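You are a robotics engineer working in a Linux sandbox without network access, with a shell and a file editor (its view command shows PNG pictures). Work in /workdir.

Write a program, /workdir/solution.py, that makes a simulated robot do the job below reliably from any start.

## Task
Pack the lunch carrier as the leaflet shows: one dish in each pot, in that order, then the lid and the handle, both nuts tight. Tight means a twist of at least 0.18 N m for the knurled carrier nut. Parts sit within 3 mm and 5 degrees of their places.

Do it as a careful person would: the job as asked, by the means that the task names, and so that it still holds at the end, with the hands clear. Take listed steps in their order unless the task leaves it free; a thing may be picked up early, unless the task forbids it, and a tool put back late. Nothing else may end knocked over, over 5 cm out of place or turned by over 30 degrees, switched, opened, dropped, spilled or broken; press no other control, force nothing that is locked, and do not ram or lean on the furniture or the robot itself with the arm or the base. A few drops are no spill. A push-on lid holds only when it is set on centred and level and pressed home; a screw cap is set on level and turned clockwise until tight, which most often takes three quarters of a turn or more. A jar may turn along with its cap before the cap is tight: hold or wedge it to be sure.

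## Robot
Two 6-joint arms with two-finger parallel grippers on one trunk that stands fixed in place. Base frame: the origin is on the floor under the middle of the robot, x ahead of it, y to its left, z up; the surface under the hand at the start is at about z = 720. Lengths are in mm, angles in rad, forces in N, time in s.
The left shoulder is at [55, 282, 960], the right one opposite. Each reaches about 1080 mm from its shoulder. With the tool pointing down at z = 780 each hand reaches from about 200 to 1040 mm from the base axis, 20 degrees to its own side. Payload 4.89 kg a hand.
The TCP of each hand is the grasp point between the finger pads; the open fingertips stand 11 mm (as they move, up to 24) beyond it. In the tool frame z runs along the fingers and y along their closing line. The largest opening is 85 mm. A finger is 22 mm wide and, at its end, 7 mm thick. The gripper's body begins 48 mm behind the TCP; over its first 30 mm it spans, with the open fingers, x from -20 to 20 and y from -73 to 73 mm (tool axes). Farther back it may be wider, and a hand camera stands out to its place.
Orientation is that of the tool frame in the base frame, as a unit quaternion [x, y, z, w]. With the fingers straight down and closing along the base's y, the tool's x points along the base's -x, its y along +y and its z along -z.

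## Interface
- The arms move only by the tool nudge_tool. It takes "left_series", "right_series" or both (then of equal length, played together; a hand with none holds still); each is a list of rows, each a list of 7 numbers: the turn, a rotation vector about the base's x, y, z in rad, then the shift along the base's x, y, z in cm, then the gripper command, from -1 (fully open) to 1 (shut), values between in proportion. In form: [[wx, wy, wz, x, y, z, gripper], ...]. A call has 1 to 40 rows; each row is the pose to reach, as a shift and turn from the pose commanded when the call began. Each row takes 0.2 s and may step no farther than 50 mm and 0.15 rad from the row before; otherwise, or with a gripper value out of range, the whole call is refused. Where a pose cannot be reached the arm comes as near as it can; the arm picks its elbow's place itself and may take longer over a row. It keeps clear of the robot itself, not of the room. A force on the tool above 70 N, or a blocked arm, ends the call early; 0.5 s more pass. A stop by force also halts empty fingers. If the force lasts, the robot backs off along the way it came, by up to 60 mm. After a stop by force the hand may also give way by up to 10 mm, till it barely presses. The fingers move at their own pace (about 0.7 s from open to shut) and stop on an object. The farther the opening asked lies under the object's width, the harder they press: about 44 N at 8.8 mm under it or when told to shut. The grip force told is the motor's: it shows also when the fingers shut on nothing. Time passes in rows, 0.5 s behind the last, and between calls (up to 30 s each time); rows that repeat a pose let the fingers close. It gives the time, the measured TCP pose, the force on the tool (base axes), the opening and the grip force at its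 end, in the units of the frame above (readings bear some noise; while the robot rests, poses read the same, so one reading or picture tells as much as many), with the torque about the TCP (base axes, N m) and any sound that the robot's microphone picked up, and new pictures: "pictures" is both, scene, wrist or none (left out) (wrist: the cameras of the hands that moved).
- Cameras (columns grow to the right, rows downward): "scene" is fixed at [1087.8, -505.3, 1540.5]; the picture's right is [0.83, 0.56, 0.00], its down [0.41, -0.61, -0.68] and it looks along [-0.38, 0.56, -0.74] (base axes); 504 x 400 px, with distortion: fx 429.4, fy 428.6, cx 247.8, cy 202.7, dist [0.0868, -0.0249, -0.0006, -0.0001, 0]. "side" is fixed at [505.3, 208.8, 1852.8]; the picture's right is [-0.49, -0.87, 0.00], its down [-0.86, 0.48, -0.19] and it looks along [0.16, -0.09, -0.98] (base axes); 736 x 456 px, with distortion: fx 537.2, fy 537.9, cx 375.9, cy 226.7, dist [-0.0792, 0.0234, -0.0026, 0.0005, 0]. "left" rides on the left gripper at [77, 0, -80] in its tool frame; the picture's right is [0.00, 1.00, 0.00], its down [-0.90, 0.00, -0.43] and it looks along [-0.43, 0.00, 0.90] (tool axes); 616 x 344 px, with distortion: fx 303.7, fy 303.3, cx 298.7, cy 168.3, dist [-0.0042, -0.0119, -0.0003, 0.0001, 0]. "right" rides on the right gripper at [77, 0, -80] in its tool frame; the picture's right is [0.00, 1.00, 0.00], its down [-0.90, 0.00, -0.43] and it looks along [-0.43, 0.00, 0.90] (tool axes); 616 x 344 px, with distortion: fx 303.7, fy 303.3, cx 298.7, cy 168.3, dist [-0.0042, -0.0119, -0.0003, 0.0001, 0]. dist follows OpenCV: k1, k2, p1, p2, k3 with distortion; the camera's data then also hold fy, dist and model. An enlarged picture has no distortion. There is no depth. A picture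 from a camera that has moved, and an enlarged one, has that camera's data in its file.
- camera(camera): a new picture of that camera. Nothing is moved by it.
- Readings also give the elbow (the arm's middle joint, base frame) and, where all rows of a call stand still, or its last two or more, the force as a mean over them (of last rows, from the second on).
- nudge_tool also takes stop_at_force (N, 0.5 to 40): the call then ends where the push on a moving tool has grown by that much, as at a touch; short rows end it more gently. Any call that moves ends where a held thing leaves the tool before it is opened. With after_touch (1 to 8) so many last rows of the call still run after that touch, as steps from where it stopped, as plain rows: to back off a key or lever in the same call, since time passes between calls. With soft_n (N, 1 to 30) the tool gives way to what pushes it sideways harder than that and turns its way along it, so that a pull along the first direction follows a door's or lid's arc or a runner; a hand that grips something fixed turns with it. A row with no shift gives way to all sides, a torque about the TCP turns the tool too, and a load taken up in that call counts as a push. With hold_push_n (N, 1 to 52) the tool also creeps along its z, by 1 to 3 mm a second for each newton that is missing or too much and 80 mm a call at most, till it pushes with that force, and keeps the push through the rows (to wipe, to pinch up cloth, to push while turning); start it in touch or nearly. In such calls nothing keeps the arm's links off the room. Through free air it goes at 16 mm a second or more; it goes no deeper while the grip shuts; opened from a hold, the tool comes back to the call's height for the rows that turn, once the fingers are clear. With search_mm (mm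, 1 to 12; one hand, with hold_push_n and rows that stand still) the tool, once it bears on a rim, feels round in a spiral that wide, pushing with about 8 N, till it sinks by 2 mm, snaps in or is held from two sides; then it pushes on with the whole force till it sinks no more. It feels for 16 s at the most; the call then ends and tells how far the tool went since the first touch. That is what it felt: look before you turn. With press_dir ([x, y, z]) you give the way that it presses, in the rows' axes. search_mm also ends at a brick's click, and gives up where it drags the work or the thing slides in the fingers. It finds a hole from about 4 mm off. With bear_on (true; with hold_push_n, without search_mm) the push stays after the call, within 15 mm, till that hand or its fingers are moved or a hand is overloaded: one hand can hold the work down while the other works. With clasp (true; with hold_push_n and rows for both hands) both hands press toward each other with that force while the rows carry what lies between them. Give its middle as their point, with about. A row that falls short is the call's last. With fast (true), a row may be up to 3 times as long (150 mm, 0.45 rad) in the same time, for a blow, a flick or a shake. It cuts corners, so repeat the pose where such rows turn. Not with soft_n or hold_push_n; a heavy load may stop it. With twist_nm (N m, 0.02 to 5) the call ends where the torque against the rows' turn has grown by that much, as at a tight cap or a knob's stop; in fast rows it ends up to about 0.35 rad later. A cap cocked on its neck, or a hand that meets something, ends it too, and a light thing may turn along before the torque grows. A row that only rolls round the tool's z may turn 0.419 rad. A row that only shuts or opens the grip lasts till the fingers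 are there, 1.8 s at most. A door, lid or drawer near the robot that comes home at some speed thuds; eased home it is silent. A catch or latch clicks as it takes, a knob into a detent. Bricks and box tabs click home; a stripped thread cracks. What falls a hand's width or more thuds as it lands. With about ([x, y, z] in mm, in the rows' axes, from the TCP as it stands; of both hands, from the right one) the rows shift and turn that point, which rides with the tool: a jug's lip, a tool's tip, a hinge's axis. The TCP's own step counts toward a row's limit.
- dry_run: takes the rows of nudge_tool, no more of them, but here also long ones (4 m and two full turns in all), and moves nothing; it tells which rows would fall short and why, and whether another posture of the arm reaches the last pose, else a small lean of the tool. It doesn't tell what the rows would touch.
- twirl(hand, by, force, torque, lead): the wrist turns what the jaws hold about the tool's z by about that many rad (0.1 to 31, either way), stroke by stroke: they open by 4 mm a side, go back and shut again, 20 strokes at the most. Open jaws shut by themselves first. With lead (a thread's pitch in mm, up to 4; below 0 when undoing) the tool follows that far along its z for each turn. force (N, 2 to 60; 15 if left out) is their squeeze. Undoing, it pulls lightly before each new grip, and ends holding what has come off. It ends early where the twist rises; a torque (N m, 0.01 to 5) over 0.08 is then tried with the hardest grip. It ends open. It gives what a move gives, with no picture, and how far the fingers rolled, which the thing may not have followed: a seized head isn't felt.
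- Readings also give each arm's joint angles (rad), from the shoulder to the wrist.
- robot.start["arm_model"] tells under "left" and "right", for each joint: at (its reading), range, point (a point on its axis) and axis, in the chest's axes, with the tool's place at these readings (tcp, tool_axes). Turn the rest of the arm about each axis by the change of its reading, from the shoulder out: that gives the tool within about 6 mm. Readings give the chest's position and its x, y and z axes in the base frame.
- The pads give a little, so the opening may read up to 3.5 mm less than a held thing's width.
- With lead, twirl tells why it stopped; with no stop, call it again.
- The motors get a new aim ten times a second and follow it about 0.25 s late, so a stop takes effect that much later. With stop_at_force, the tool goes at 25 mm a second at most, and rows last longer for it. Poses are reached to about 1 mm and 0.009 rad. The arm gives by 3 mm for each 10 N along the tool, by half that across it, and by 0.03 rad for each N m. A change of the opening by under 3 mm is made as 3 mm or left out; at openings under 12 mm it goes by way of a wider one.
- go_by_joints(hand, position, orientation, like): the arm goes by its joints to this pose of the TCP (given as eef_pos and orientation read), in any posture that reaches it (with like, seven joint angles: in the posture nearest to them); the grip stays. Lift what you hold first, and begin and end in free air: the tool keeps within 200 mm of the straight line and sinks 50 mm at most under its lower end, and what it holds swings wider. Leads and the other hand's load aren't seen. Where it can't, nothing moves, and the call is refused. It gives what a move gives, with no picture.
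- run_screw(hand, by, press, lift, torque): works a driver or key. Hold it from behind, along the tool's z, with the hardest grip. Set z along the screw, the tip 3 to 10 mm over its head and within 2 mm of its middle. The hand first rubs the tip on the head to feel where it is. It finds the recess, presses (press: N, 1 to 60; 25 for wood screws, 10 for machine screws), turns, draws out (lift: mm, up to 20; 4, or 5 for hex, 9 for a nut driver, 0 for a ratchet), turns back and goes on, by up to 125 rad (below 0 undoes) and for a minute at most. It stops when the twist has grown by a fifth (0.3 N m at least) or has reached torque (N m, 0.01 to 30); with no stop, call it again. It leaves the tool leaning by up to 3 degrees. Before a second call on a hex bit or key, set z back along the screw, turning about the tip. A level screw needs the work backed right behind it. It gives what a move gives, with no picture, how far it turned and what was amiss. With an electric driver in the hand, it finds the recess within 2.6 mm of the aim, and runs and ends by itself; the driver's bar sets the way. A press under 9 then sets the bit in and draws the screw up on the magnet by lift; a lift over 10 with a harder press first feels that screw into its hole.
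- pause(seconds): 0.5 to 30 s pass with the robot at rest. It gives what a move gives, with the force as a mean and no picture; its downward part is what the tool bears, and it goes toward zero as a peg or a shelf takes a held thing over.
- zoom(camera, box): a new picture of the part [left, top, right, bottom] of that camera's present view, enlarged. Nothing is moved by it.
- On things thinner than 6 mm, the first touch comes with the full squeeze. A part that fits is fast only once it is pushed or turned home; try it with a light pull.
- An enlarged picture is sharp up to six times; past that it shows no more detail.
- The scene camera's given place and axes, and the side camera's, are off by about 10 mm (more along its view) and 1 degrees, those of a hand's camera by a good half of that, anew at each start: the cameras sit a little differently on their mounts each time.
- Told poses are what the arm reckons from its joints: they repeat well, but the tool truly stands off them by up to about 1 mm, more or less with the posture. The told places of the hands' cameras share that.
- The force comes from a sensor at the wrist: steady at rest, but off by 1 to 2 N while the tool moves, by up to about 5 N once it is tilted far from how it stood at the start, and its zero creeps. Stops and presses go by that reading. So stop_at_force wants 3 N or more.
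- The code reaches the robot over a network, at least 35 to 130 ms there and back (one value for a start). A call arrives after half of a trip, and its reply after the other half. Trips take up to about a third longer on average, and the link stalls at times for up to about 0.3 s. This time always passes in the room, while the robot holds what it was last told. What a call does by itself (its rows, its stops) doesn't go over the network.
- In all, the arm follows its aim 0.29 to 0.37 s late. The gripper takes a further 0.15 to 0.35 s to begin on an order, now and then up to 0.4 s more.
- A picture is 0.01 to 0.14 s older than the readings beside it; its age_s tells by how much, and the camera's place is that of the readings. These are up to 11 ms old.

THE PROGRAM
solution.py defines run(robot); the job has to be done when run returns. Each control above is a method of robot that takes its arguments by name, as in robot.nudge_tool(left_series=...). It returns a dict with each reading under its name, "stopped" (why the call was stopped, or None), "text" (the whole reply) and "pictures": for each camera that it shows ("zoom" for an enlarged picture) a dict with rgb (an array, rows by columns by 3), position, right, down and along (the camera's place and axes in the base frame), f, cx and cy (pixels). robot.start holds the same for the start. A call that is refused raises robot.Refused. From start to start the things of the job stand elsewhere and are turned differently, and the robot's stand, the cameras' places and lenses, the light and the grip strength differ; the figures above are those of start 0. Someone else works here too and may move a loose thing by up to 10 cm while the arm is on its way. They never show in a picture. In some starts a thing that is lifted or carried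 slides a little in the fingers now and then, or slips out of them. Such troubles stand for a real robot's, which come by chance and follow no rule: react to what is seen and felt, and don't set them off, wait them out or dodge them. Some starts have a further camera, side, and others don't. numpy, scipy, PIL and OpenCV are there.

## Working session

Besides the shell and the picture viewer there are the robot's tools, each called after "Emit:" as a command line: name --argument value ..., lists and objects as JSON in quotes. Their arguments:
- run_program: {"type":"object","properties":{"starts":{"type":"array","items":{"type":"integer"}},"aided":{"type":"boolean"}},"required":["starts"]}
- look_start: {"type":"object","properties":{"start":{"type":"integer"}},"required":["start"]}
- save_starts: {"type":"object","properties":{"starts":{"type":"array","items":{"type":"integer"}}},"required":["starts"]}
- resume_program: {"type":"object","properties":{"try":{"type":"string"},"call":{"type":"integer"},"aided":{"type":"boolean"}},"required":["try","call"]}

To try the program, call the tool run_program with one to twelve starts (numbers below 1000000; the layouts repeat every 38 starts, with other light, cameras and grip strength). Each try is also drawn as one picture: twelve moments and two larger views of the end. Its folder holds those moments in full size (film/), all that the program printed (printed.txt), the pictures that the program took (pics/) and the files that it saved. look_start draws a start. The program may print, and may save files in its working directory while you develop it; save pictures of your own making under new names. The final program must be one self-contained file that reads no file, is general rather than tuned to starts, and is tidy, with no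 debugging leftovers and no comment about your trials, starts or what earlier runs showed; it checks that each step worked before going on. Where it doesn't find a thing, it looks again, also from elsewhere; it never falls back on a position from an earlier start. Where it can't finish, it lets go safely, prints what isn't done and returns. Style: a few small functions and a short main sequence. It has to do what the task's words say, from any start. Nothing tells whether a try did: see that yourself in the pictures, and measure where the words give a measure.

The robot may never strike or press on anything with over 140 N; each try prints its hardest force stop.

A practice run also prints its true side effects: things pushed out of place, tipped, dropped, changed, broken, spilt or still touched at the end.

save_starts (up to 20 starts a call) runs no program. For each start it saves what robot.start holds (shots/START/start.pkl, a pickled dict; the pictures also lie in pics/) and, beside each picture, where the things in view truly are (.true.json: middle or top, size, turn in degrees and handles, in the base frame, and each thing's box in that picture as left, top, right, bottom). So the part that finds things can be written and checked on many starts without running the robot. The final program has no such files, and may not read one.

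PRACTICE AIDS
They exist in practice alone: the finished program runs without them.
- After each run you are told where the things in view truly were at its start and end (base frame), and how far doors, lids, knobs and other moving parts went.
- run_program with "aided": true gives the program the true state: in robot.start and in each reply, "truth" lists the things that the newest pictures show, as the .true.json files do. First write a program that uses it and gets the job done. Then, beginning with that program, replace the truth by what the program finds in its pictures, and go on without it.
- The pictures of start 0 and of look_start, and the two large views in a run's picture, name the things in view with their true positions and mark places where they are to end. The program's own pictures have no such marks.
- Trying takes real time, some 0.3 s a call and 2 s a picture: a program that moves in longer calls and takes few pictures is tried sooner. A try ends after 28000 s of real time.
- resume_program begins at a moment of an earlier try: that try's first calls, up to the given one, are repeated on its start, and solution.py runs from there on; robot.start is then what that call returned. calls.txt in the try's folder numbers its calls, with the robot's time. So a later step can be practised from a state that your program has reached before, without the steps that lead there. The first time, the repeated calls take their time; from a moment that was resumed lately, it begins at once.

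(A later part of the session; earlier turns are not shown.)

Emit:
run_program --starts '[0,2,17,35]' --aided true

```text
start 0: the program ran to its end; ended at 959 s after 632 calls; force stops 0; side effects: none; picture: runs/012_start0/film.png
truly, at the start (base frame, mm): lunch carrier frame middle [749.0, 70.0, 816.0], turned -88.0 degrees; carrier pot middle [783.0, 250.0, 749.0], turned -148.0 degrees; thick corn cake middle [707.0, -240.0, 744.0], turned 49.0 degrees; carrier pot middle [620.0, 240.0, 749.0], turned -88.0 degrees; pork patty middle [765.0, -319.0, 745.0], turned -88.0 degrees; carrier pot middle [822.0, 459.0, 749.0], turned -49.0 degrees; green sauce tub middle [603.0, -225.0, 744.0], turned 177.0 degrees; carrier pot middle [579.0, 438.0, 749.0], turned 82.0 degrees; little caramel flan middle [597.0, -304.0, 742.0], turned -23.0 degrees; carrier lid middle [634.0, -99.0, 744.0], turned -88.0 degrees; carrier handle middle [614.0, 65.0, 760.0], turned -88.0 degrees; knurled carrier nut middle [819.0, -49.0, 738.0], turned -160.0 degrees; knurled carrier nut middle [833.0, -151.0, 738.0], turned -48.0 degrees; green serving mat middle [713.0, -276.0, 732.0], turned -88.0 degrees; lunch board middle [699.0, 68.0, 725.0], turned -88.0 degrees
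truly, at the end (base frame, mm): lunch carrier frame middle [749.0, 70.0, 816.0], turned -88.0 degrees; carrier pot middle [749.0, 70.0, 755.0], turned 92.0 degrees; thick corn cake middle [747.0, 70.0, 752.0], turned 18.0 degrees; carrier pot middle [750.0, 71.0, 789.0], turned -88.0 degrees; pork patty middle [748.0, 69.0, 787.0], turned -52.0 degrees; carrier pot middle [749.0, 70.0, 823.0], turned -88.0 degrees; green sauce tub middle [748.0, 70.0, 821.0], turned 98.0 degrees; carrier pot middle [750.0, 70.0, 857.0], turned -88.0 degrees; little caramel flan middle [748.0, 68.0, 854.0], turned -23.0 degrees; carrier lid middle [749.0, 70.0, 886.0], turned -87.0 degrees; carrier handle middle [749.0, 71.0, 910.0], turned -88.0 degrees; knurled carrier nut middle [747.0, 138.0, 898.0], turned 110.0 degrees; knurled carrier nut middle [751.0, 2.0, 898.0], turned 47.0 degrees; green serving mat middle [713.0, -276.0, 732.0], turned -88.0 degrees
43   825 p160]    stop right stopped in row 8 (right hand): the force on the tool changed [835.0, -151.4, 760.8] [0.3, 0.3, 1.5] 26.5 []
[ 543   825 p160]    release nut [ 833.7  -150.69  729.32] gf 16.0
[ 552   840 p162]  see frame left match 0.88 [749.4  71.  729.5] yaw -87.6 tilt 0.0 ERR [ 0.4 -0.  -0.7] yaw 0.4 tilt 0.0 0.1s
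[ 557   848 p164]  see nut right match 0.96 [ 834.9 -151.4  729.9] yaw -2.8 tilt 0.0 ERR [ 0.9  1.6 -0.1] yaw 0.0 tilt 0.0 0.0s
[ 557   848 p164] PLAN nut 1 ('right', array([-0.  ,  0.  , -0.17]), array([0.  , 0.  , 1.61])) 1.2s
[ 561   854 p166]  see frame right match 0.89 [748.7  71.7 730.2] yaw -88.1 tilt 0.0 ERR [-0.3  0.7 -0. ] yaw -0.1 tilt 0.0 0.1s
[ 565   858 p168]  see nut right match 0.95 [ 835.2 -151.4  729.1] yaw -3.2 tilt 0.0 ERR [ 1.2  1.6 -0.9] yaw 0.0 tilt 0.0 0.0s
[ 569   863 p169]    pick nut 0.92 [ 835.  -151.5  729.1] yaw -7.6 tilt 0.0 ERR [ 1.   1.5 -0.9] yaw 0.0 tilt 0.0
[ 577   878 p170]    load ['nut 0.99', 'frame 0.92'] w 26.5 d [ 0.21 -1.23 -0.98] [ 0.23 -1.42  0.7 ] frame d [ 0.74 -0.24] |  [ 0.6  2.  -1.6] yaw 0.0 tilt 1.4 |  [ 0.5  0.5 -0. ] yaw -0.1 tilt 0.0
[ 582   886 p170]    release nut [ 67.8   -0.01 158.23] gf 20.8
[ 590   898 p172]  see frame right match 0.91 [749.2  71.2 730.3] yaw -87.9 tilt 0.0 ERR [0.2 1.2 0. ] yaw 0.1 tilt 0.0 0.1s
[ 594   902 p174]  see nut right match 0.96 [751.1   3.1 889.2] yaw 85.9 tilt 0.0 ERR [ 0.1  1.1 -0.8] yaw 0.0 tilt 0.0 0.0s
[ 594   902 p174] PACK nut
[ 594   902 p174] PLAN nut 1 ('right', array([-0.03,  0.1 ,  0.26]), array([ 0.1 ,  0.  , -1.53])) 1.6s
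[ 598   907 p176]  see frame right match 0.86 [749.2  71.1 730.1] yaw -88.3 tilt 0.0 ERR [ 0.2  1.1 -0.2] yaw -0.3 tilt 0.0 0.1s
[ 602   911 p178]  see nut right match 0.94 [819.7 -47.5 729.1] yaw -1.5 tilt 0.0 ERR [ 0.7  1.5 -0.9] yaw 0.0 tilt 0.0 0.0s
[ 606   917 p179]    pick nut 0.92 [819.1 -47.8 729.8] yaw 10.9 tilt 0.0 ERR [ 0.1  1.2 -0.2] yaw 0.0 tilt 0.0
[ 614   931 p180]    load ['nut 0.99', 'frame 0.94'] w 26.5 d [-0.53  1.23 -0.48] [-0.11 -0.68 -5.63] frame d [-0.43  0.46] |  [-0.1  1.5 -1.2] yaw 0.0 tilt 0.9 |  [-0.2  1.6 -0.2] yaw -0.3 tilt 0.0
[ 619   940 p180]    release nut [-68.29   0.09 158.91] gf 20.7
[ 627   951 p182]  see frame right match 0.93 [749.2  71.2 730.6] yaw -88.8 tilt 0.0 ERR [0.2 1.2 0.3] yaw -0.8 tilt 0.0 0.1s
[ 631   955 p184]  see nut right match 0.88 [746.9 139.2 888.9] yaw -65.7 tilt 0.0 ERR [-0.1  1.2 -1.1] yaw 0.0 tilt 0.0 0.0s
The carrier is packed.
[ 632   959 p184] END

start 2: the program crashed; ended at 131 s after 83 calls; force stops 0; side effects: none; picture: runs/012_start2/film.png
truly, at the start (base frame, mm): lunch carrier frame middle [855.0, -7.0, 816.0], turned -90.0 degrees; carrier pot middle [877.0, 168.0, 749.0], turned -90.0 degrees; thick corn cake middle [686.0, -326.0, 742.0], turned 7.0 degrees; carrier pot middle [733.0, 168.0, 749.0], turned -90.0 degrees; pork patty middle [864.0, -145.0, 741.0], turned 68.0 degrees; carrier pot middle [937.0, 359.0, 749.0], turned 84.0 degrees; green sauce tub middle [779.0, -330.0, 745.0], turned -179.0 degrees; carrier pot middle [694.0, 426.0, 749.0], turned -26.0 degrees; little caramel flan middle [694.0, -406.0, 743.0], turned 66.0 degrees; carrier lid middle [733.0, -172.0, 744.0], turned -90.0 degrees; carrier handle middle [720.0, -7.0, 760.0],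 turned -90.0 degrees; knurled carrier nut middle [975.0, 133.0, 728.0], turned -111.0 degrees; knurled carrier nut middle [904.0, -241.0, 738.0], turned -139.0 degrees; green serving mat middle [805.0, -352.0, 732.0], turned -90.0 degrees; lunch board middle [805.0, -7.0, 725.0], turned -90.0 degrees
truly, at the end (base frame, mm): lunch carrier frame middle [855.0, -7.0, 816.0], turned -90.0 degrees; carrier pot middle [877.0, 168.0, 749.0], turned -90.0 degrees; thick corn cake middle [686.0, -326.0, 742.0], turned 7.0 degrees; carrier pot middle [733.0, 168.0, 749.0], turned -90.0 degrees; pork patty middle [864.0, -145.0, 741.0], turned 68.0 degrees; carrier pot middle [937.0, 359.0, 749.0], turned 84.0 degrees; green sauce tub middle [779.0, -330.0, 745.0], turned -179.0 degrees; carrier pot middle [694.0, 426.0, 749.0], turned -26.0 degrees; little caramel flan middle [694.0, -406.0, 743.0], turned 66.0 degrees; carrier lid middle [733.0, -172.0, 744.0], turned -90.0 degrees; carrier handle middle [720.0, -7.0, 760.0], turned -90.0 degrees; knurled carrier nut middle [975.0, 133.0, 728.0], turned -111.0 degrees; knurled carrier nut middle [904.0, -241.0, 738.0], turned -139.0 degrees
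181.08 730.  ] True [ 2.44 -1.9   1.4 ] [ 0.34 -0.43  0.08]
[  48    79 p19]  see frame right match 0.51 [853.9  -6.9 731. ] yaw 0.8 tilt 0.0 ERR [-1.1  0.1  0.7] yaw -89.2 tilt 0.0 0.4s
[  53    87 p21]  see frame left match 0.40 [734.8 168.  744.3] yaw -7.5 tilt 0.0 ERR [-120.2  175.    14.1] yaw 82.5 tilt 0.0 0.4s
[  57    91 p23]  see frame left match 0.30 [702.2 445.2 729.6] yaw -0.4 tilt 0.0 ERR [-152.8  452.2   -0.6] yaw 89.6 tilt 0.0 0.4s
[  61    96 p25]  see frame left match 0.42 [881.  168.3 741.7] yaw -3.9 tilt 0.0 ERR [ 26.  175.3  11.5] yaw 86.1 tilt 0.0 0.4s
[  65   100 p27]  see frame left match 0.34 [943.5 364.7 743.3] yaw 82.3 tilt 0.0 ERR [ 88.5 371.7  13. ] yaw -7.7 tilt 0.0 0.4s
[  69   104 p29]  see pot left match 0.94 [732.3 168.7 730.5] yaw -90.1 tilt 0.0 ERR [-0.7  0.7  0.5] yaw -0.1 tilt 0.0 0.2s
[  73   108 p31]  see pot left match 0.87 [692.9 426.5 730.9] yaw -25.9 tilt 0.0 ERR [-1.1  0.5  0.9] yaw 0.1 tilt 0.0 0.2s
[  77   113 p33]  see pot left match 0.94 [876.1 168.9 730.3] yaw -90.1 tilt 0.0 ERR [-0.9  0.9  0.3] yaw -0.1 tilt 0.0 0.3s
[  82   122 p35]  see pot right match 0.35 [859.2  -6.9 703. ] yaw -88.0 tilt 16.9 ERR [ -23.3 -174.7  -27.8] yaw 2.0 tilt 16.9 4.2s
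[  83   131 p35] END
Traceback (most recent call last):
  File "solution.py", line 1109, in run
    try: _run(_Spy(robot))
         ~~~~^^^^^^^^^^^^^
  File "solution.py", line 1017, in run
    table.take_stock()
    ~~~~~~~~~~~~~~~~^^
  File "solution.py", line 1096, in _take_stock
    if not _RESUME: return _stock(table)
                           ~~~~~~^^^^^^^
  File "solution.py", line 766, in take_stock
    self.find(self.parts, views)
    ~~~~~~~~~^^^^^^^^^^^^^^^^^^^
  File "solution.py", line 750, in find
    parts, views = [part for part in parts if not self.spot(part, views)], None
                                                  ~~~~~~~~~^^^^^^^^^^^^^
  File "solution.py", line 742, in spot
    if self.examine(part, pairs=STEREO[:1]):
       ~~~~~~~~~~~~^^^^^^^^^^^^^^^^^^^^^^^^
  File "solution.py", line 722, in examine
    middle[:2] += min(excess, 60) * unit(hand.shoulder[:2] - middle[:2])
numpy._core._exceptions._UFuncOutputCastingError: Cannot cast ufunc 'add' output from dtype('float64') to dtype('int64') with casting rule 'same_kind'

start 17: the program ran to its end; ended at 1600 s after 1024 calls; force stops 0; side effects: none; picture: runs/012_start17/film.png
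truly, at the start (base frame, mm): lunch carrier frame middle [839.0, 30.0, 816.0], turned -2.0 degrees; carrier pot middle [900.0, 189.0, 749.0], turned -94.0 degrees; thick corn cake middle [646.0, -270.0, 738.0], turned 152.0 degrees; carrier pot middle [725.0, 232.0, 749.0], turned 172.0 degrees; pork patty middle [818.0, -390.0, 745.0], turned -62.0 degrees; carrier pot middle [936.0, 426.0, 749.0], turned 83.0 degrees; green sauce tub middle [784.0, -268.0, 745.0], turned -178.0 degrees; carrier pot middle [727.0, 393.0, 749.0], turned -168.0 degrees; little caramel flan middle [681.0, -358.0, 742.0], turned 87.0 degrees; carrier lid middle [735.0, -142.0, 744.0], turned -94.0 degrees; carrier handle middle [732.0, 24.0, 760.0], turned -94.0 degrees; knurled carrier nut middle [992.0, 194.0, 728.0], turned 9.0 degrees; knurled carrier nut middle [949.0, -173.0, 738.0], turned 119.0 degrees; green serving mat middle [796.0, -326.0, 732.0], turned -94.0 degrees; lunch board middle [817.0, 18.0, 725.0], turned -94.0 degrees
truly, at the end (base frame, mm): lunch carrier frame middle [873.0, 33.0, 816.0], turned -84.0 degrees; carrier pot middle [874.0, 33.0, 755.0], turned -83.0 degrees; thick corn cake middle [875.0, 30.0, 752.0], turned -61.0 degrees; carrier pot middle [874.0, 32.0, 789.0], turned 96.0 degrees; pork patty middle [872.0, 29.0, 787.0], turned -10.0 degrees; carrier pot middle [874.0, 32.0, 857.0], turned 97.0 degrees; green sauce tub middle [872.0, 31.0, 821.0], turned -135.0 degrees; carrier pot middle [874.0, 32.0, 823.0], turned 96.0 degrees; little caramel flan middle [680.0, -358.0, 742.0], turned 87.0 degrees; carrier lid middle [735.0, -142.0, 744.0], turned -94.0 degrees; carrier handle middle [732.0, 24.0, 760.0], turned -94.0 degrees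; knurled carrier nut middle [992.0, 194.0, 728.0], turned 9.0 degrees; knurled carrier nut middle [949.0, -173.0, 738.0], turned 119.0 degrees
ething beside the frame.
[ 958  1492 p262]  see frame left match 0.89 [873.4  32.8 730.2] yaw -83.3 tilt 0.0 ERR [ 0.4 -0.2 -0. ] yaw 0.7 tilt 0.0 0.1s
[ 963  1500 p264]  see flan right match 0.92 [ 682.1 -358.4  732.1] yaw 1.9 tilt 0.0 ERR [ 2.1 -0.4  0.1] yaw 0.0 tilt -7.0 0.1s
[ 963  1500 p264] PLAN frame 1 ('left', array([ 0.03, -0.3 ,  0.12]), array([-0.08, -0.29, -0.28])) 0.1s
[ 968  1510 p266]  see frame left match 0.91 [873.5  32.7 729.8] yaw -83.3 tilt 0.0 ERR [ 0.5 -0.3 -0.4] yaw 0.7 tilt 0.0 0.1s
[ 972  1515 p267]    pick frame 0.81 [873.6  32.8 730.1] yaw -83.2 tilt 0.0 ERR [ 0.6 -0.2 -0.2] yaw 0.8 tilt 0.0
[ 974  1520 p267]    stop left stopped in row 12 (left hand): the force on the tool changed [859.8, 99.6, 901.5] [-0.6, 0.0, 0.5] 29.6 []
Trying again: the fingers met something beside the frame.
[ 981  1528 p269]  see frame left match 0.91 [873.3  33.1 729.7] yaw -83.3 tilt 0.0 ERR [ 0.3  0.1 -0.5] yaw 0.7 tilt 0.0 0.1s
[ 986  1536 p271]  see flan right match 0.90 [ 681.8 -358.3  732.3] yaw 3.0 tilt 0.0 ERR [ 1.8 -0.3  0.3] yaw 0.0 tilt -7.0 0.1s
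[ 986  1536 p271] PLAN frame 1 ('left', array([ 0.02, -0.2 ,  0.12]), array([-0.05, -0.19, -0.28])) 0.1s
[ 991  1546 p273]  see frame left match 0.92 [873.3  33.  730.5] yaw -83.2 tilt 0.0 ERR [0.3 0.  0.2] yaw 0.8 tilt 0.0 0.1s
[ 995  1551 p274]    pick frame 0.87 [873.5  33.  730.3] yaw -83.0 tilt 0.0 ERR [ 0.5 -0.   0.1] yaw 1.0 tilt 0.0
[ 997  1556 p274]    stop left stopped in row 12 (left hand): the force on the tool changed [861.7, 100.0, 901.1] [-0.2, 0.0, 0.5] 29.6 []
Trying again: the fingers met something beside the frame.
[1004  1564 p276]  see frame left match 0.87 [873.4  32.8 729.1] yaw -83.2 tilt 0.0 ERR [ 0.4 -0.2 -1.1] yaw 0.8 tilt 0.0 0.1s
[1009  1572 p278]  see flan right match 0.91 [ 681.8 -358.3  732.4] yaw 3.1 tilt 0.0 ERR [ 1.8 -0.3  0.4] yaw 0.0 tilt -7.0 0.1s
[1009  1572 p278] PLAN frame 1 ('left', array([ 0.02, -0.2 ,  0.12]), array([-0.05, -0.19, -0.27])) 0.1s
[1014  1582 p280]  see frame left match 0.93 [873.4  33.  729.8] yaw -83.3 tilt 0.0 ERR [ 0.4  0.  -0.4] yaw 0.7 tilt 0.0 0.1s
[1018  1588 p281]    pick frame 0.86 [873.6  32.9 730. ] yaw -83.0 tilt 0.0 ERR [ 0.6 -0.1 -0.3] yaw 1.0 tilt 0.0
[1020  1592 p281]    stop left stopped in row 12 (left hand): the force on the tool changed [862.0, 99.6, 900.9] [-0.6, 0.5, 1.0] 29.9 []
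Trying again: the fingers met something beside the frame.
The job is not done: the flan could not be put in its place.
[1024  1600 p281] END

start 35: the program crashed; ended at 84 s after 55 calls; force stops 0; side effects: none; picture: runs/012_start35/film.png
truly, at the start (base frame, mm): lunch carrier frame middle [840.0, 45.0, 816.0], turned -89.0 degrees; carrier pot middle [913.0, 266.0, 749.0], turned -114.0 degrees; thick corn cake middle [884.0, -236.0, 744.0], turned 168.0 degrees; carrier pot middle [715.0, 218.0, 749.0], turned -89.0 degrees; pork patty middle [848.0, -372.0, 745.0], turned -143.0 degrees; carrier pot middle [901.0, 463.0, 749.0], turned 142.0 degrees; green sauce tub middle [657.0, -270.0, 741.0], turned -113.0 degrees; carrier pot middle [662.0, 474.0, 749.0], turned 118.0 degrees; little caramel flan middle [762.0, -407.0, 737.0], turned -24.0 degrees; carrier lid middle [718.0, -133.0, 744.0], turned -95.0 degrees; carrier handle middle [685.0, 29.0, 760.0], turned 44.0 degrees; knurled carrier nut middle [951.0, -141.0, 733.0], turned -87.0 degrees; knurled carrier nut middle [872.0, -119.0, 738.0], turned 10.0 degrees; green serving mat middle [794.0, -301.0, 732.0], turned -89.0 degrees; lunch board middle [790.0, 44.0, 725.0], turned -89.0 degrees
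truly, at the end (base frame, mm): lunch carrier frame middle [840.0, 45.0, 816.0], turned -89.0 degrees; carrier pot middle [913.0, 266.0, 749.0], turned -114.0 degrees; thick corn cake middle [884.0, -236.0, 744.0], turned 168.0 degrees; carrier pot middle [715.0, 218.0, 749.0], turned -89.0 degrees; pork patty middle [848.0, -372.0, 745.0], turned -143.0 degrees; carrier pot middle [901.0, 463.0, 749.0], turned 142.0 degrees; green sauce tub middle [657.0, -270.0, 741.0], turned -113.0 degrees; carrier pot middle [662.0, 474.0, 749.0], turned 118.0 degrees; little caramel flan middle [762.0, -407.0, 737.0], turned -24.0 degrees; carrier lid middle [718.0, -133.0, 744.0], turned -95.0 degrees; carrier handle middle [685.0, 29.0, 760.0], turned 44.0 degrees; knurled carrier nut middle [951.0, -141.0, 733.0], turned -87.0 degrees; knurled carrier nut middle [872.0, -119.0, 738.0], turned 10.0 degrees; lunch board middle [790.0, 44.0, 725.0], turned -89.0 degrees
[  27    40 p11]    calibrate lid 0.95 [ 718.6 -132.6  729.9] yaw 85.2 tilt 0.1 ERR [ 0.6  0.4 -0.1] yaw 0.2 tilt 0.1
[  27    40 p11] calibrate right lid [ 719.38 -142.08  730.  ] True [ 6.08 -5.57 -2.76] [-0.37  0.18  0.16]
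[  43    70 p17]    calibrate pot 0.95 [715.7 218.5 730. ] yaw -89.2 tilt 0.3 ERR [ 0.7  0.6 -0. ] yaw -0.2 tilt 0.3
[  43    70 p17] calibrate left pot [718.51 220.94 730.  ] True [ 4.04  4.4  -2.06] [-0.06 -0.18 -0.11]
[  47    76 p19]  see frame left match 0.94 [839.8  45.1 730.4] yaw -89.1 tilt 0.0 ERR [-0.2  0.1  0.2] yaw -0.1 tilt 0.0 0.2s
[  51    80 p21]  see pot left match 0.96 [662.2 475.1 729.9] yaw -62.4 tilt 0.0 ERR [ 0.2  1.1 -0.1] yaw -0.4 tilt 0.0 0.2s
[  55    84 p23]  see pot left match 0.98 [715.7 218.4 729.9] yaw -89.2 tilt 0.0 ERR [ 0.7  0.4 -0.1] yaw -0.2 tilt 0.0 0.3s
[  55    84 p23] END
Traceback (most recent call last):
  File "solution.py", line 1109, in run
    try: _run(_Spy(robot))
         ~~~~^^^^^^^^^^^^^
  File "solution.py", line 1017, in run
    table.take_stock()
    ~~~~~~~~~~~~~~~~^^
  File "solution.py", line 1096, in _take_stock
    if not _RESUME: return _stock(table)
                           ~~~~~~^^^^^^^
  File "solution.py", line 766, in take_stock
    self.find(self.parts, views)
    ~~~~~~~~~^^^^^^^^^^^^^^^^^^^
  File "solution.py", line 750, in find
    parts, views = [part for part in parts if not self.spot(part, views)], None
                                                  ~~~~~~~~~^^^^^^^^^^^^^
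  File "solution.py", line 742, in spot
    if self.examine(part, pairs=STEREO[:1]):
       ~~~~~~~~~~~~^^^^^^^^^^^^^^^^^^^^^^^^
  File "solution.py", line 722, in examine
    middle[:2] += min(excess, 60) * unit(hand.shoulder[:2] - middle[:2])
numpy._core._exceptions._UFuncOutputCastingError: Cannot cast ufunc 'add' output from dtype('float64') to dtype('int64') with casting rule 'same_kind'
```

```bash
cd /workdir; grep -v "^\[.*\]  see\|   pick" runs/012_start0/printed.txt | cut -c1-215 | sed 's/stopped in row//; s/the force on the tool changed/F/; s/ hand)//' | head -90
```

```text
[  26    40 p11]    calibrate lid 0.97 [634.1 -98.4 729.8] yaw -87.7 tilt 0.2 ERR [ 0.   0.6 -0.2] yaw 0.3 tilt 0.2
[  26    40 p11] calibrate right lid [632.8  -94.16 730.  ] True [-1.23 -0.88  3.89] [-0.08 -0.17 -0.12]
[  42    70 p17]    calibrate pot 0.87 [620.1 240.7 729.2] yaw -87.6 tilt 0.2 ERR [ 0.1  0.7 -0.8] yaw 0.4 tilt 0.2
[  42    70 p17] calibrate left pot [622.87 255.27 730.  ] True [-3.28  0.71  4.38] [ 0.76 -0.41  0.2 ]
[  97   136 p43] PACK pot
[  97   136 p43] PLAN pot 1 ('left', array([0.  , 0.  , 0.57]), array([ 0.  ,  0.  , -1.53])) 0.3s
[ 118   169 p49]    load ['pot 0.87', 'frame 0.95'] w 4.8 d [0.43 0.45 0.07] [ 0.36 -0.3   0.47] frame d [-0.25 -0.62] |  [-0.3  0.1  0.4] yaw -0.2 tilt 0.3 |  [-0.   0.3 -0.9] yaw 0.5 tilt 0.0
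[ 124   183 p49]    stop left  6 (left: F  [800.6, 72.1, 779.4] [0.7, -0.9, 0.4] 4.8 []
[ 124   183 p49]    release pot [ 0.05 -0.28  6.63] gf 40.4
[ 136   199 p53] PACK corn cake
[ 136   199 p53] PLAN corn cake 1 ('right', array([ 0.,  0., -0.]), array([ 0.  ,  0.  , -0.48])) 2.0s
[ 157   233 p59]    load ['corn cake 0.80', 'frame 0.95'] w 50.7 d [ 1.56  0.06 -3.01] [-0. -0. -0.] frame d [-0.49 -0.07] |  [ 1.8 -0.1 -4.2] yaw 0.0 tilt 0.1 |  [-0.3  1.4 -0. ] yaw 0.5 tilt 0.0
[ 161   241 p59]    release corn cake [ 0.57  0.32 12.51] gf 0.8
[ 173   255 p63] PACK pot
[ 173   255 p63] PLAN pot 1 ('left', array([ 0.  ,  0.  , -1.53]), array([ 0.  , -0.  , -1.53])) 0.7s
[ 194   289 p69]    load ['pot 0.94', 'frame 0.89'] w 4.8 d [ 0.84 -0.16  0.1 ] [-0.28  0.36  2.23] frame d [-0.92 -0.18] |  [-0.   0.2 -0. ] yaw 0.1 tilt 0.3 |  [-0.5  0.5 -0.3] yaw 0.6 tilt 0.0
[ 199   302 p69]    release pot [-0.52  1.15 39.81] gf 41.7
[ 211   317 p73] PACK pork patty
[ 211   317 p73] PLAN pork patty 1 ('right', array([0., 0., 0.]), array([0.  , 0.  , 0.57])) 0.9s
[ 232   352 p79]    load ['pork patty 0.91', 'frame 0.92'] w 51.7 d [ 1.48 -0.39 -1.29] [-0. -0. -0.] frame d [ 0.24 -0.34] |  [ 1.5  2.6 -4.7] yaw 0.0 tilt 0.1 |  [ 0.2  1.3 -0.2] yaw 0.4 tilt 0.0
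[ 236   359 p79]    release pork patty [ 0.1   0.25 45.7 ] gf 2.9
[ 248   373 p83] PACK pot
[ 248   373 p83] PLAN pot 1 ('left', array([ 0.23,  0.2 , -0.86]), array([ 0.3 ,  0.01, -1.53])) 0.2s
[ 268   405 p89]    load ['pot 0.86', 'frame 0.87'] w 4.8 d [-0.19 -0.14  0.38] [-0.76  0.09 -0.28] frame d [-0.62 -0.1 ] |  [ 0.2  0.4 -1.5] yaw 0.4 tilt -0.2 |  [-0.4  0.6 -0.5] yaw 0.7 tilt 0.0
[ 273   416 p89]    release pot [-0.21  0.4  73.39] gf 41.3
[ 285   431 p93] PACK sauce tub
[ 285   431 p93] PLAN sauce tub 1 ('left', array([ 0.  , -0.  ,  0.79]), array([ 0.  ,  0.  , -0.48])) 2.8s
[ 300   455 p98]    stop left  2 (left: the held thing left the tool;  [603.0, -223.7, 759.6] [1.0, 0.4, 1.4] 48.3 []
[ 305   463 p99]    load ['sauce tub 0.54', 'frame 0.90'] w 48.3 d [0.3  0.15 0.01] [-0. -0.  0.] frame d [ 0.41 -0.39] |  [ 0.9  1.2 -1. ] yaw 0.0 tilt -8.9 |  [ 0.3  0.1 -0.4] yaw 0.6 tilt 0.0
[ 309   471 p99]    release sauce tub [-0.12  0.4  80.81] gf 3.1
[ 321   484 p103] PACK pot
[ 321   484 p103] PLAN pot 1 ('left', array([ 0.3 , -0.04,  1.43]), array([-0.3 , -0.01, -1.52])) 0.2s
[ 342   518 p109]    load ['pot 0.82', 'frame 0.87'] w 4.8 d [0.78 1.12 2.07] [ 0.11 -0.52 -0.42] frame d [-0.35 -0.15] |  [-1.4  0.9  0.4] yaw 1.2 tilt -1.2 |  [ 0.1  0.7 -0.5] yaw 0.7 tilt 0.0
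[ 346   525 p109]    stop left  6 (left: F  [697.6, 72.9, 897.1] [0.3, -0.8, 1.7] 4.8 []
[ 349   529 p110]    load ['pot 0.80', 'frame 0.85'] w 4.8 d [ 0.09 -0.09  0.34] [-0.24 -0.22 -0.09] frame d [-0.47  0.06] |  [-0.9  1.2 -0.1] yaw 0.5 tilt -1.5 |  [-0.4 -0.2 -0.5] yaw 0.7 tilt 0.0
[ 354   538 p110]    stop left  5 (left: F  [697.1, 72.3, 882.2] [0.9, 0.3, 3.1] 4.8 []
[ 354   538 p110]    release pot [  0.46   0.34 110.09] gf 41.3
[ 366   553 p114] PACK flan
[ 366   553 p114] PLAN flan 1 ('right', array([0., 0., 0.]), array([0.  , 0.  , 0.04])) 1.4s
[ 387   587 p120]    load ['flan 0.57', 'frame 0.92'] w 50.0 d [ 1.09  1.97 -1.46] [-0.  0. -0.] frame d [-0.2  -0.04] |  [ 0.8  3.2 -2. ] yaw 0.0 tilt -5.8 |  [-0.1  0.7  0.2] yaw 0.1 tilt 0.0
[ 391   594 p120]    release flan [  0.34   0.7  114.4 ] gf 1.0
[ 403   608 p124] PACK lid
[ 403   608 p124] PLAN lid 1 ('left', array([ 0.  , -0.  ,  0.04]), array([ 0.  , -0.  ,  0.04])) 0.1s
[ 424   639 p130]    load ['lid 0.95', 'frame 0.92'] w 22.1 d [-0.24  0.33 -0.42] [0.25 0.38 0.09] frame d [ 0.12 -0.55] |  [ 0.6 -0.  -1.2] yaw 0.6 tilt 0.6 |  [ 0.5 -0.6 -0.5] yaw 0.3 tilt 0.0
[ 429   648 p130]    release lid [  0.4    0.2  141.24] gf 43.6
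[ 441   662 p134] PACK handle
[ 441   662 p134] PLAN handle 1 ('left', array([ 0.  , -0.  , -1.53]), array([ 0.  ,  0.  , -1.53])) 0.2s
[ 461   692 p140]    load ['handle 0.90', 'frame 0.97'] w 17.7 d [-0.22 -0.64 -2.29] [-1.06  2.15  0.  ] frame d [-0.33 -0.45] |  [ 0.3 -0.6 -3.5] yaw -0.6 tilt 1.3 |  [ 0.1 -0.5 -0.7] yaw 0.3 tilt 0.0
[ 466   701 p140]    release handle [ -0.94   0.1  149.06] gf 43.9
[ 478   715 p144] PACK nut
[ 478   715 p144] PLAN nut 1 ('right', array([ 0.,  0., -0.]), array([ 0.  ,  0.  , -1.27])) 1.4s
[ 499   748 p150]    load ['nut 0.98', 'frame 0.00'] w 26.5 d [-0.67  1.28 -0.36] [ 0.06 -0.15 -4.2 ] frame d [0. 0.] |  [-0.2  1.6 -0.1] yaw 0.0 tilt 0.1 |  [ 0.3  0.9 -0.4] yaw -0.2 tilt 0.0
Trying again: the frame has shifted.
[ 504   759 p150]    release nut [ 832.96 -149.23  729.18] gf 16.5
[ 518   783 p154] PLAN nut 1 ('right', array([-0.  ,  0.  ,  0.14]), array([ 0.  ,  0.  , -1.79])) 1.3s
[ 538   813 p160]    load ['nut 1.00', 'frame 0.00'] w 26.5 d [-1.31  1.48  0.18] [0.21 0.05 5.84] frame d [0. 0.] |  [ 0.2  1.3 -1.1] yaw 0.0 tilt 0.2 |  [ 0.1  0.8 -0.2] yaw 0.0 tilt 0.0
Trying again: the frame has shifted.
[ 543   825 p160]    stop right  8 (right: F [835.0, -151.4, 760.8] [0.3, 0.3, 1.5] 26.5 []
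[ 543   825 p160]    release nut [ 833.7  -150.69  729.32] gf 16.0
[ 557   848 p164] PLAN nut 1 ('right', array([-0.  ,  0.  , -0.17]), array([0.  , 0.  , 1.61])) 1.2s
[ 577   878 p170]    load ['nut 0.99', 'frame 0.92'] w 26.5 d [ 0.21 -1.23 -0.98] [ 0.23 -1.42  0.7 ] frame d [ 0.74 -0.24] |  [ 0.6  2.  -1.6] yaw 0.0 tilt 1.4 |  [ 0.5  0.5 -0. ] yaw -0.1 tilt 0.0
[ 582   886 p170]    release nut [ 67.8   -0.01 158.23] gf 20.8
[ 594   902 p174] PACK nut
[ 594   902 p174] PLAN nut 1 ('right', array([-0.03,  0.1 ,  0.26]), array([ 0.1 ,  0.  , -1.53])) 1.6s
[ 614   931 p180]    load ['nut 0.99', 'frame 0.94'] w 26.5 d [-0.53  1.23 -0.48] [-0.11 -0.68 -5.63] frame d [-0.43  0.46] |  [-0.1  1.5 -1.2] yaw 0.0 tilt 0.9 |  [-0.2  1.6 -0.2] yaw -0.3 tilt 0.0
[ 619   940 p180]    release nut [-68.29   0.09 158.91] gf 20.7
The carrier is packed.
[ 632   959 p184] END
```

```bash
cd /workdir; cut -c1-170 runs/012_start17/printed.txt | sed 's/stopped in row//; s/the force on the tool changed/F/; s/ hand)//' | sed -n 5,60p; grep "Trying\|PACK" runs/012_start17/printed.txt | uniq -c
```

```text
[  47    77 p19]  see frame left match 0.92 [839.4  30.4 729. ] yaw -2.3 tilt 0.0 ERR [ 0.4  0.4 -1.3] yaw -0.3 tilt 0.0 0.2s
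[  51    82 p21]  see pot left match 0.90 [725.7 232.  728.7] yaw -8.2 tilt 0.0 ERR [ 0.7  0.  -1.3] yaw -0.2 tilt 0.0 0.2s
[  55    85 p23]  see pot left match 0.84 [727.7 393.1 728.6] yaw 12.5 tilt 0.0 ERR [ 0.7  0.1 -1.4] yaw 0.5 tilt 0.0 3.9s
[  59    93 p25]  see pot left match 0.94 [900.4 188.6 729.3] yaw 86.6 tilt 0.0 ERR [ 0.4 -0.4 -0.7] yaw 0.6 tilt 0.0 0.3s
[  63    97 p27]  see pot left match 0.92 [935.7 425.9 729.1] yaw 83.2 tilt 0.0 ERR [-0.3 -0.1 -0.9] yaw 0.2 tilt 0.0 0.3s
[  68   106 p29]  see lid right match 0.98 [ 735.8 -142.   730.1] yaw 86.5 tilt 0.0 ERR [0.8 0.  0.1] yaw 0.5 tilt 0.0 0.3s
[  73   114 p31]  see handle left match 0.91 [732.6  23.8 729.1] yaw 86.6 tilt 0.0 ERR [ 0.6 -0.2 -0.3] yaw 0.6 tilt 0.0 2.4s
[  78   124 p33]  see flan right match 0.92 [ 683.5 -358.3  731.9] yaw 1.8 tilt 7.8 ERR [ 1.2 -0.1 -0.2] yaw 0.0 tilt 0.8 0.1s
[  82   128 p35]  see sauce tub right match 0.89 [ 785.2 -268.4  733.5] yaw 18.4 tilt 0.0 ERR [ 1.2 -0.4 -0.5] yaw 0.0 tilt 0.0 0.0s
[  86   132 p37]  see pork patty right match 0.92 [ 818.7 -390.7  731.4] yaw 6.5 tilt 0.0 ERR [ 0.7 -0.7 -2.6] yaw 0.0 tilt 0.0 0.0s
[  90   137 p39]  see corn cake right match 0.92 [ 650.6 -269.9  727.2] yaw -7.2 tilt 17.6 ERR [ 1.6  0.5 -1.3] yaw 0.0 tilt -3.4 0.0s
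[  94   141 p41]  see nut right match 0.95 [ 950.7 -173.4  729.8] yaw 2.7 tilt 0.0 ERR [ 1.7 -0.4 -0.2] yaw 0.0 tilt 0.0 0.0s
[  99   150 p43]  see nut left match 0.89 [992.8 194.2 718.8] yaw 6.6 tilt 0.0 ERR [ 0.8  0.2 -1.2] yaw 0.0 tilt 0.0 0.0s
[  99   150 p43] PACK pot
[  99   150 p43] PLAN frame 1 ('left', array([-0.  ,  0.  , -0.04]), array([ 0.  , -0.  , -1.41])) 0.1s
[ 103   157 p45]  see frame left match 0.92 [839.6  30.3 728.6] yaw -2.3 tilt 0.0 ERR [ 0.6  0.3 -1.6] yaw -0.3 tilt 0.0 0.0s
[ 107   162 p46]    pick frame 0.90 [839.6  30.2 728.7] yaw -2.4 tilt 0.0 ERR [ 0.6  0.2 -1.6] yaw -0.4 tilt 0.0
[ 114   175 p46]    release frame [838.23  30.67 731.04] gf 39.7
[ 118   181 p46] PLAN pot 1 ('left', array([ 0.  ,  0.  , -1.63]), array([ 0.  ,  0.  , -1.42])) 0.3s
[ 122   187 p48]  see frame left match 0.54 [875.2  52.3 727.3] yaw -46.2 tilt 3.2 ERR [-4.3 -1.1 -3. ] yaw 0.8 tilt 3.2 0.6s
[ 126   191 p50]  see frame left match 0.38 [866.7  50.8 738.1] yaw -43.1 tilt 0.0 ERR [-8.3 -1.2  7.8] yaw 3.9 tilt 0.0 0.7s
[ 142   213 p57]  see frame left match 0.86 [875.   52.3 728.7] yaw -47.2 tilt 0.0 ERR [-0.   0.3 -1.6] yaw -0.2 tilt 0.0 0.3s
Trying again: the frame was not where it had been.
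[ 146   217 p59]  see frame left match 0.90 [875.   52.4 728.7] yaw -47.3 tilt 0.0 ERR [-0.   0.4 -1.6] yaw -0.3 tilt 0.0 0.0s
[ 150   221 p61]  see pot left match 0.85 [900.4 188.6 728.7] yaw 86.6 tilt 0.0 ERR [ 0.4 -0.4 -1.3] yaw 0.6 tilt 0.0 5.3s
[ 150   221 p61] PLAN frame 1 ('left', array([-0.  ,  0.  ,  0.75]), array([-0.  ,  0.  ,  0.16])) 0.1s
[ 154   233 p63]  see frame left match 0.90 [874.7  52.4 729.2] yaw -47.2 tilt 0.0 ERR [-0.3  0.4 -1.1] yaw -0.2 tilt 0.0 0.0s
[ 158   238 p64]    pick frame 0.86 [874.8  52.3 729.3] yaw -47.1 tilt 0.0 ERR [-0.2  0.3 -1. ] yaw -0.1 tilt 0.0
[ 165   250 p64]    release frame [853.8   11.24 732.1 ] gf 40.6
[ 169   256 p64] PLAN pot 1 ('left', array([-0.1 ,  0.01,  1.51]), array([-0.11, -0.02,  1.73])) 0.3s
[ 173   260 p66]  see frame left match 0.79 [874.7  20.7 729.2] yaw -63.6 tilt 0.0 ERR [ 0.7 -0.3 -1.1] yaw 0.4 tilt 0.0 0.6s
[ 177   265 p68]  see pot left match 0.92 [900.5 188.8 729.3] yaw 86.6 tilt 0.0 ERR [ 0.5 -0.2 -0.7] yaw 0.6 tilt 0.0 0.1s
[ 181   272 p69]    pick pot 0.86 [900.3 188.8 729.4] yaw 86.5 tilt 0.0 ERR [ 0.3 -0.2 -0.6] yaw 0.5 tilt 0.0
[ 189   285 p70]    load ['pot 0.93', 'frame 0.90'] w 4.8 d [ 1.06  0.31 -0.49] [0.45 0.42 1.63] frame d [0.19 0.15] |  [-0.2 -0.2 -0.5] yaw 0.0 tilt 0.7 |  [ 0.8 -0.1 -1
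[ 195   299 p70]    release pot [-0.59  0.09  6.11] gf 37.9
[ 203   312 p72]  see frame left match 0.85 [874.9  20.9 729.3] yaw -63.9 tilt 0.0 ERR [ 0.9 -0.1 -1. ] yaw 0.1 tilt 0.0 0.4s
[ 207   316 p74]  see pot left match 0.86 [875.8  21.9 735. ] yaw 116.5 tilt 0.0 ERR [ 0.8 -0.1 -1. ] yaw 0.5 tilt 0.0 1.0s
[ 207   316 p74] PACK corn cake
[ 207   316 p74] PLAN frame 1 ('left', array([ 0.04, -0.09,  0.46]), array([-0.01, -0.1 , -0.13])) 0.1s
[ 211   324 p76]  see frame left match 0.85 [874.6  20.8 729.3] yaw -63.8 tilt 0.0 ERR [ 0.6 -0.2 -0.9] yaw 0.2 tilt 0.0 0.1s
[ 215   329 p77]    pick frame 0.79 [875.   20.7 729.3] yaw -63.5 tilt 0.0 ERR [ 1.  -0.3 -1. ] yaw 0.5 tilt 0.0
[ 222   340 p77]    release frame [863.3   19.33 731.28] gf 40.4
[ 226   347 p77] PLAN corn cake 1 ('left', array([-0.04, -0.3 , -0.  ]), array([-0.01,  0.  ,  0.39])) 1.6s
[ 230   352 p79]  see frame left match 0.42 [897.2  28.5 696. ] yaw -75.1 tilt 0.0 ERR [ 10.2   5.5 -34.3] yaw 2.9 tilt 0.0 0.6s
[ 234   356 p81]  see frame left match 0.55 [879.4  17.1 733.9] yaw -67.2 tilt 0.0 ERR [-7.6 -5.9  3.7] yaw 10.8 tilt 0.0 0.6s
[ 250   379 p88]  see frame left match 0.63 [888.1  23.3 753.6] yaw -78.8 tilt 0.0 ERR [ 1.1  0.3 23.4] yaw -0.8 tilt 0.0 0.6s
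Trying again: the frame was not where it had been.
[ 254   382 p90]  see frame left match 0.71 [887.9  23.2 744.5] yaw -78.6 tilt 0.0 ERR [ 0.9  0.2 14.2] yaw -0.6 tilt 0.0 0.7s
[ 259   390 p92]  see corn cake right match 0.97 [ 651.  -270.2  727.7] yaw -9.7 tilt 19.7 ERR [ 1.6  0.  -0.9] yaw 0.0 tilt -1.3 0.0s
[ 259   390 p92] PLAN frame 1 ('left', array([ 0.02, -0.1 ,  0.2 ]), array([-0.02, -0.1 , -0.19])) 0.1s
[ 264   401 p94]  see frame left match 0.86 [887.8  22.6 729.9] yaw -78.1 tilt 0.0 ERR [ 0.8 -0.4 -0.3] yaw -0.1 tilt 0.0 0.4s
Trying again: the frame has shifted.
[ 268   405 p96]  see frame left match 0.92 [887.6  22.9 730.2] yaw -78.1 tilt 0.0 ERR [ 0.6 -0.1 -0.1] yaw -0.1 tilt 0.0 0.1s
[ 273   412 p98]  see corn cake right match 0.97 [ 650.8 -270.   727.8] yaw -8.0 tilt 19.4 ERR [ 1.5  0.4 -0.7] yaw 0.0 tilt -1.6 0.0s
[ 273   412 p98] PLAN frame 1 ('left', array([ 0.04, -0.2 ,  0.21]), array([-0.04, -0.2 , -0.19])) 0.1s
[ 278   423 p100]  see frame left match 0.92 [888.1  22.6 730.3] yaw -78.1 tilt 0.0 ERR [ 1.1 -0.4  0. ] yaw -0.1 tilt 0.0 0.1s
      1 [  99   150 p43] PACK pot
      1 Trying again: the frame was not where it had been.
      1 [ 207   316 p74] PACK corn cake
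      1 Trying again: the frame was not where it had been.
      1 Trying again: the frame has shifted.
      1 [ 329   501 p111] PACK pot
      1 [ 389   589 p126] PACK pork patty
      1 [ 445   675 p139] PACK pot
      1 Trying again: the pot does not go home.
      1 [ 591   896 p170] PACK sauce tub
      1 [ 647   983 p183] PACK pot
      2 Trying again: the left arm fell short.
      1 [ 826  1278 p222] PACK flan
      9 Trying again: the fingers met something beside the frame.
```

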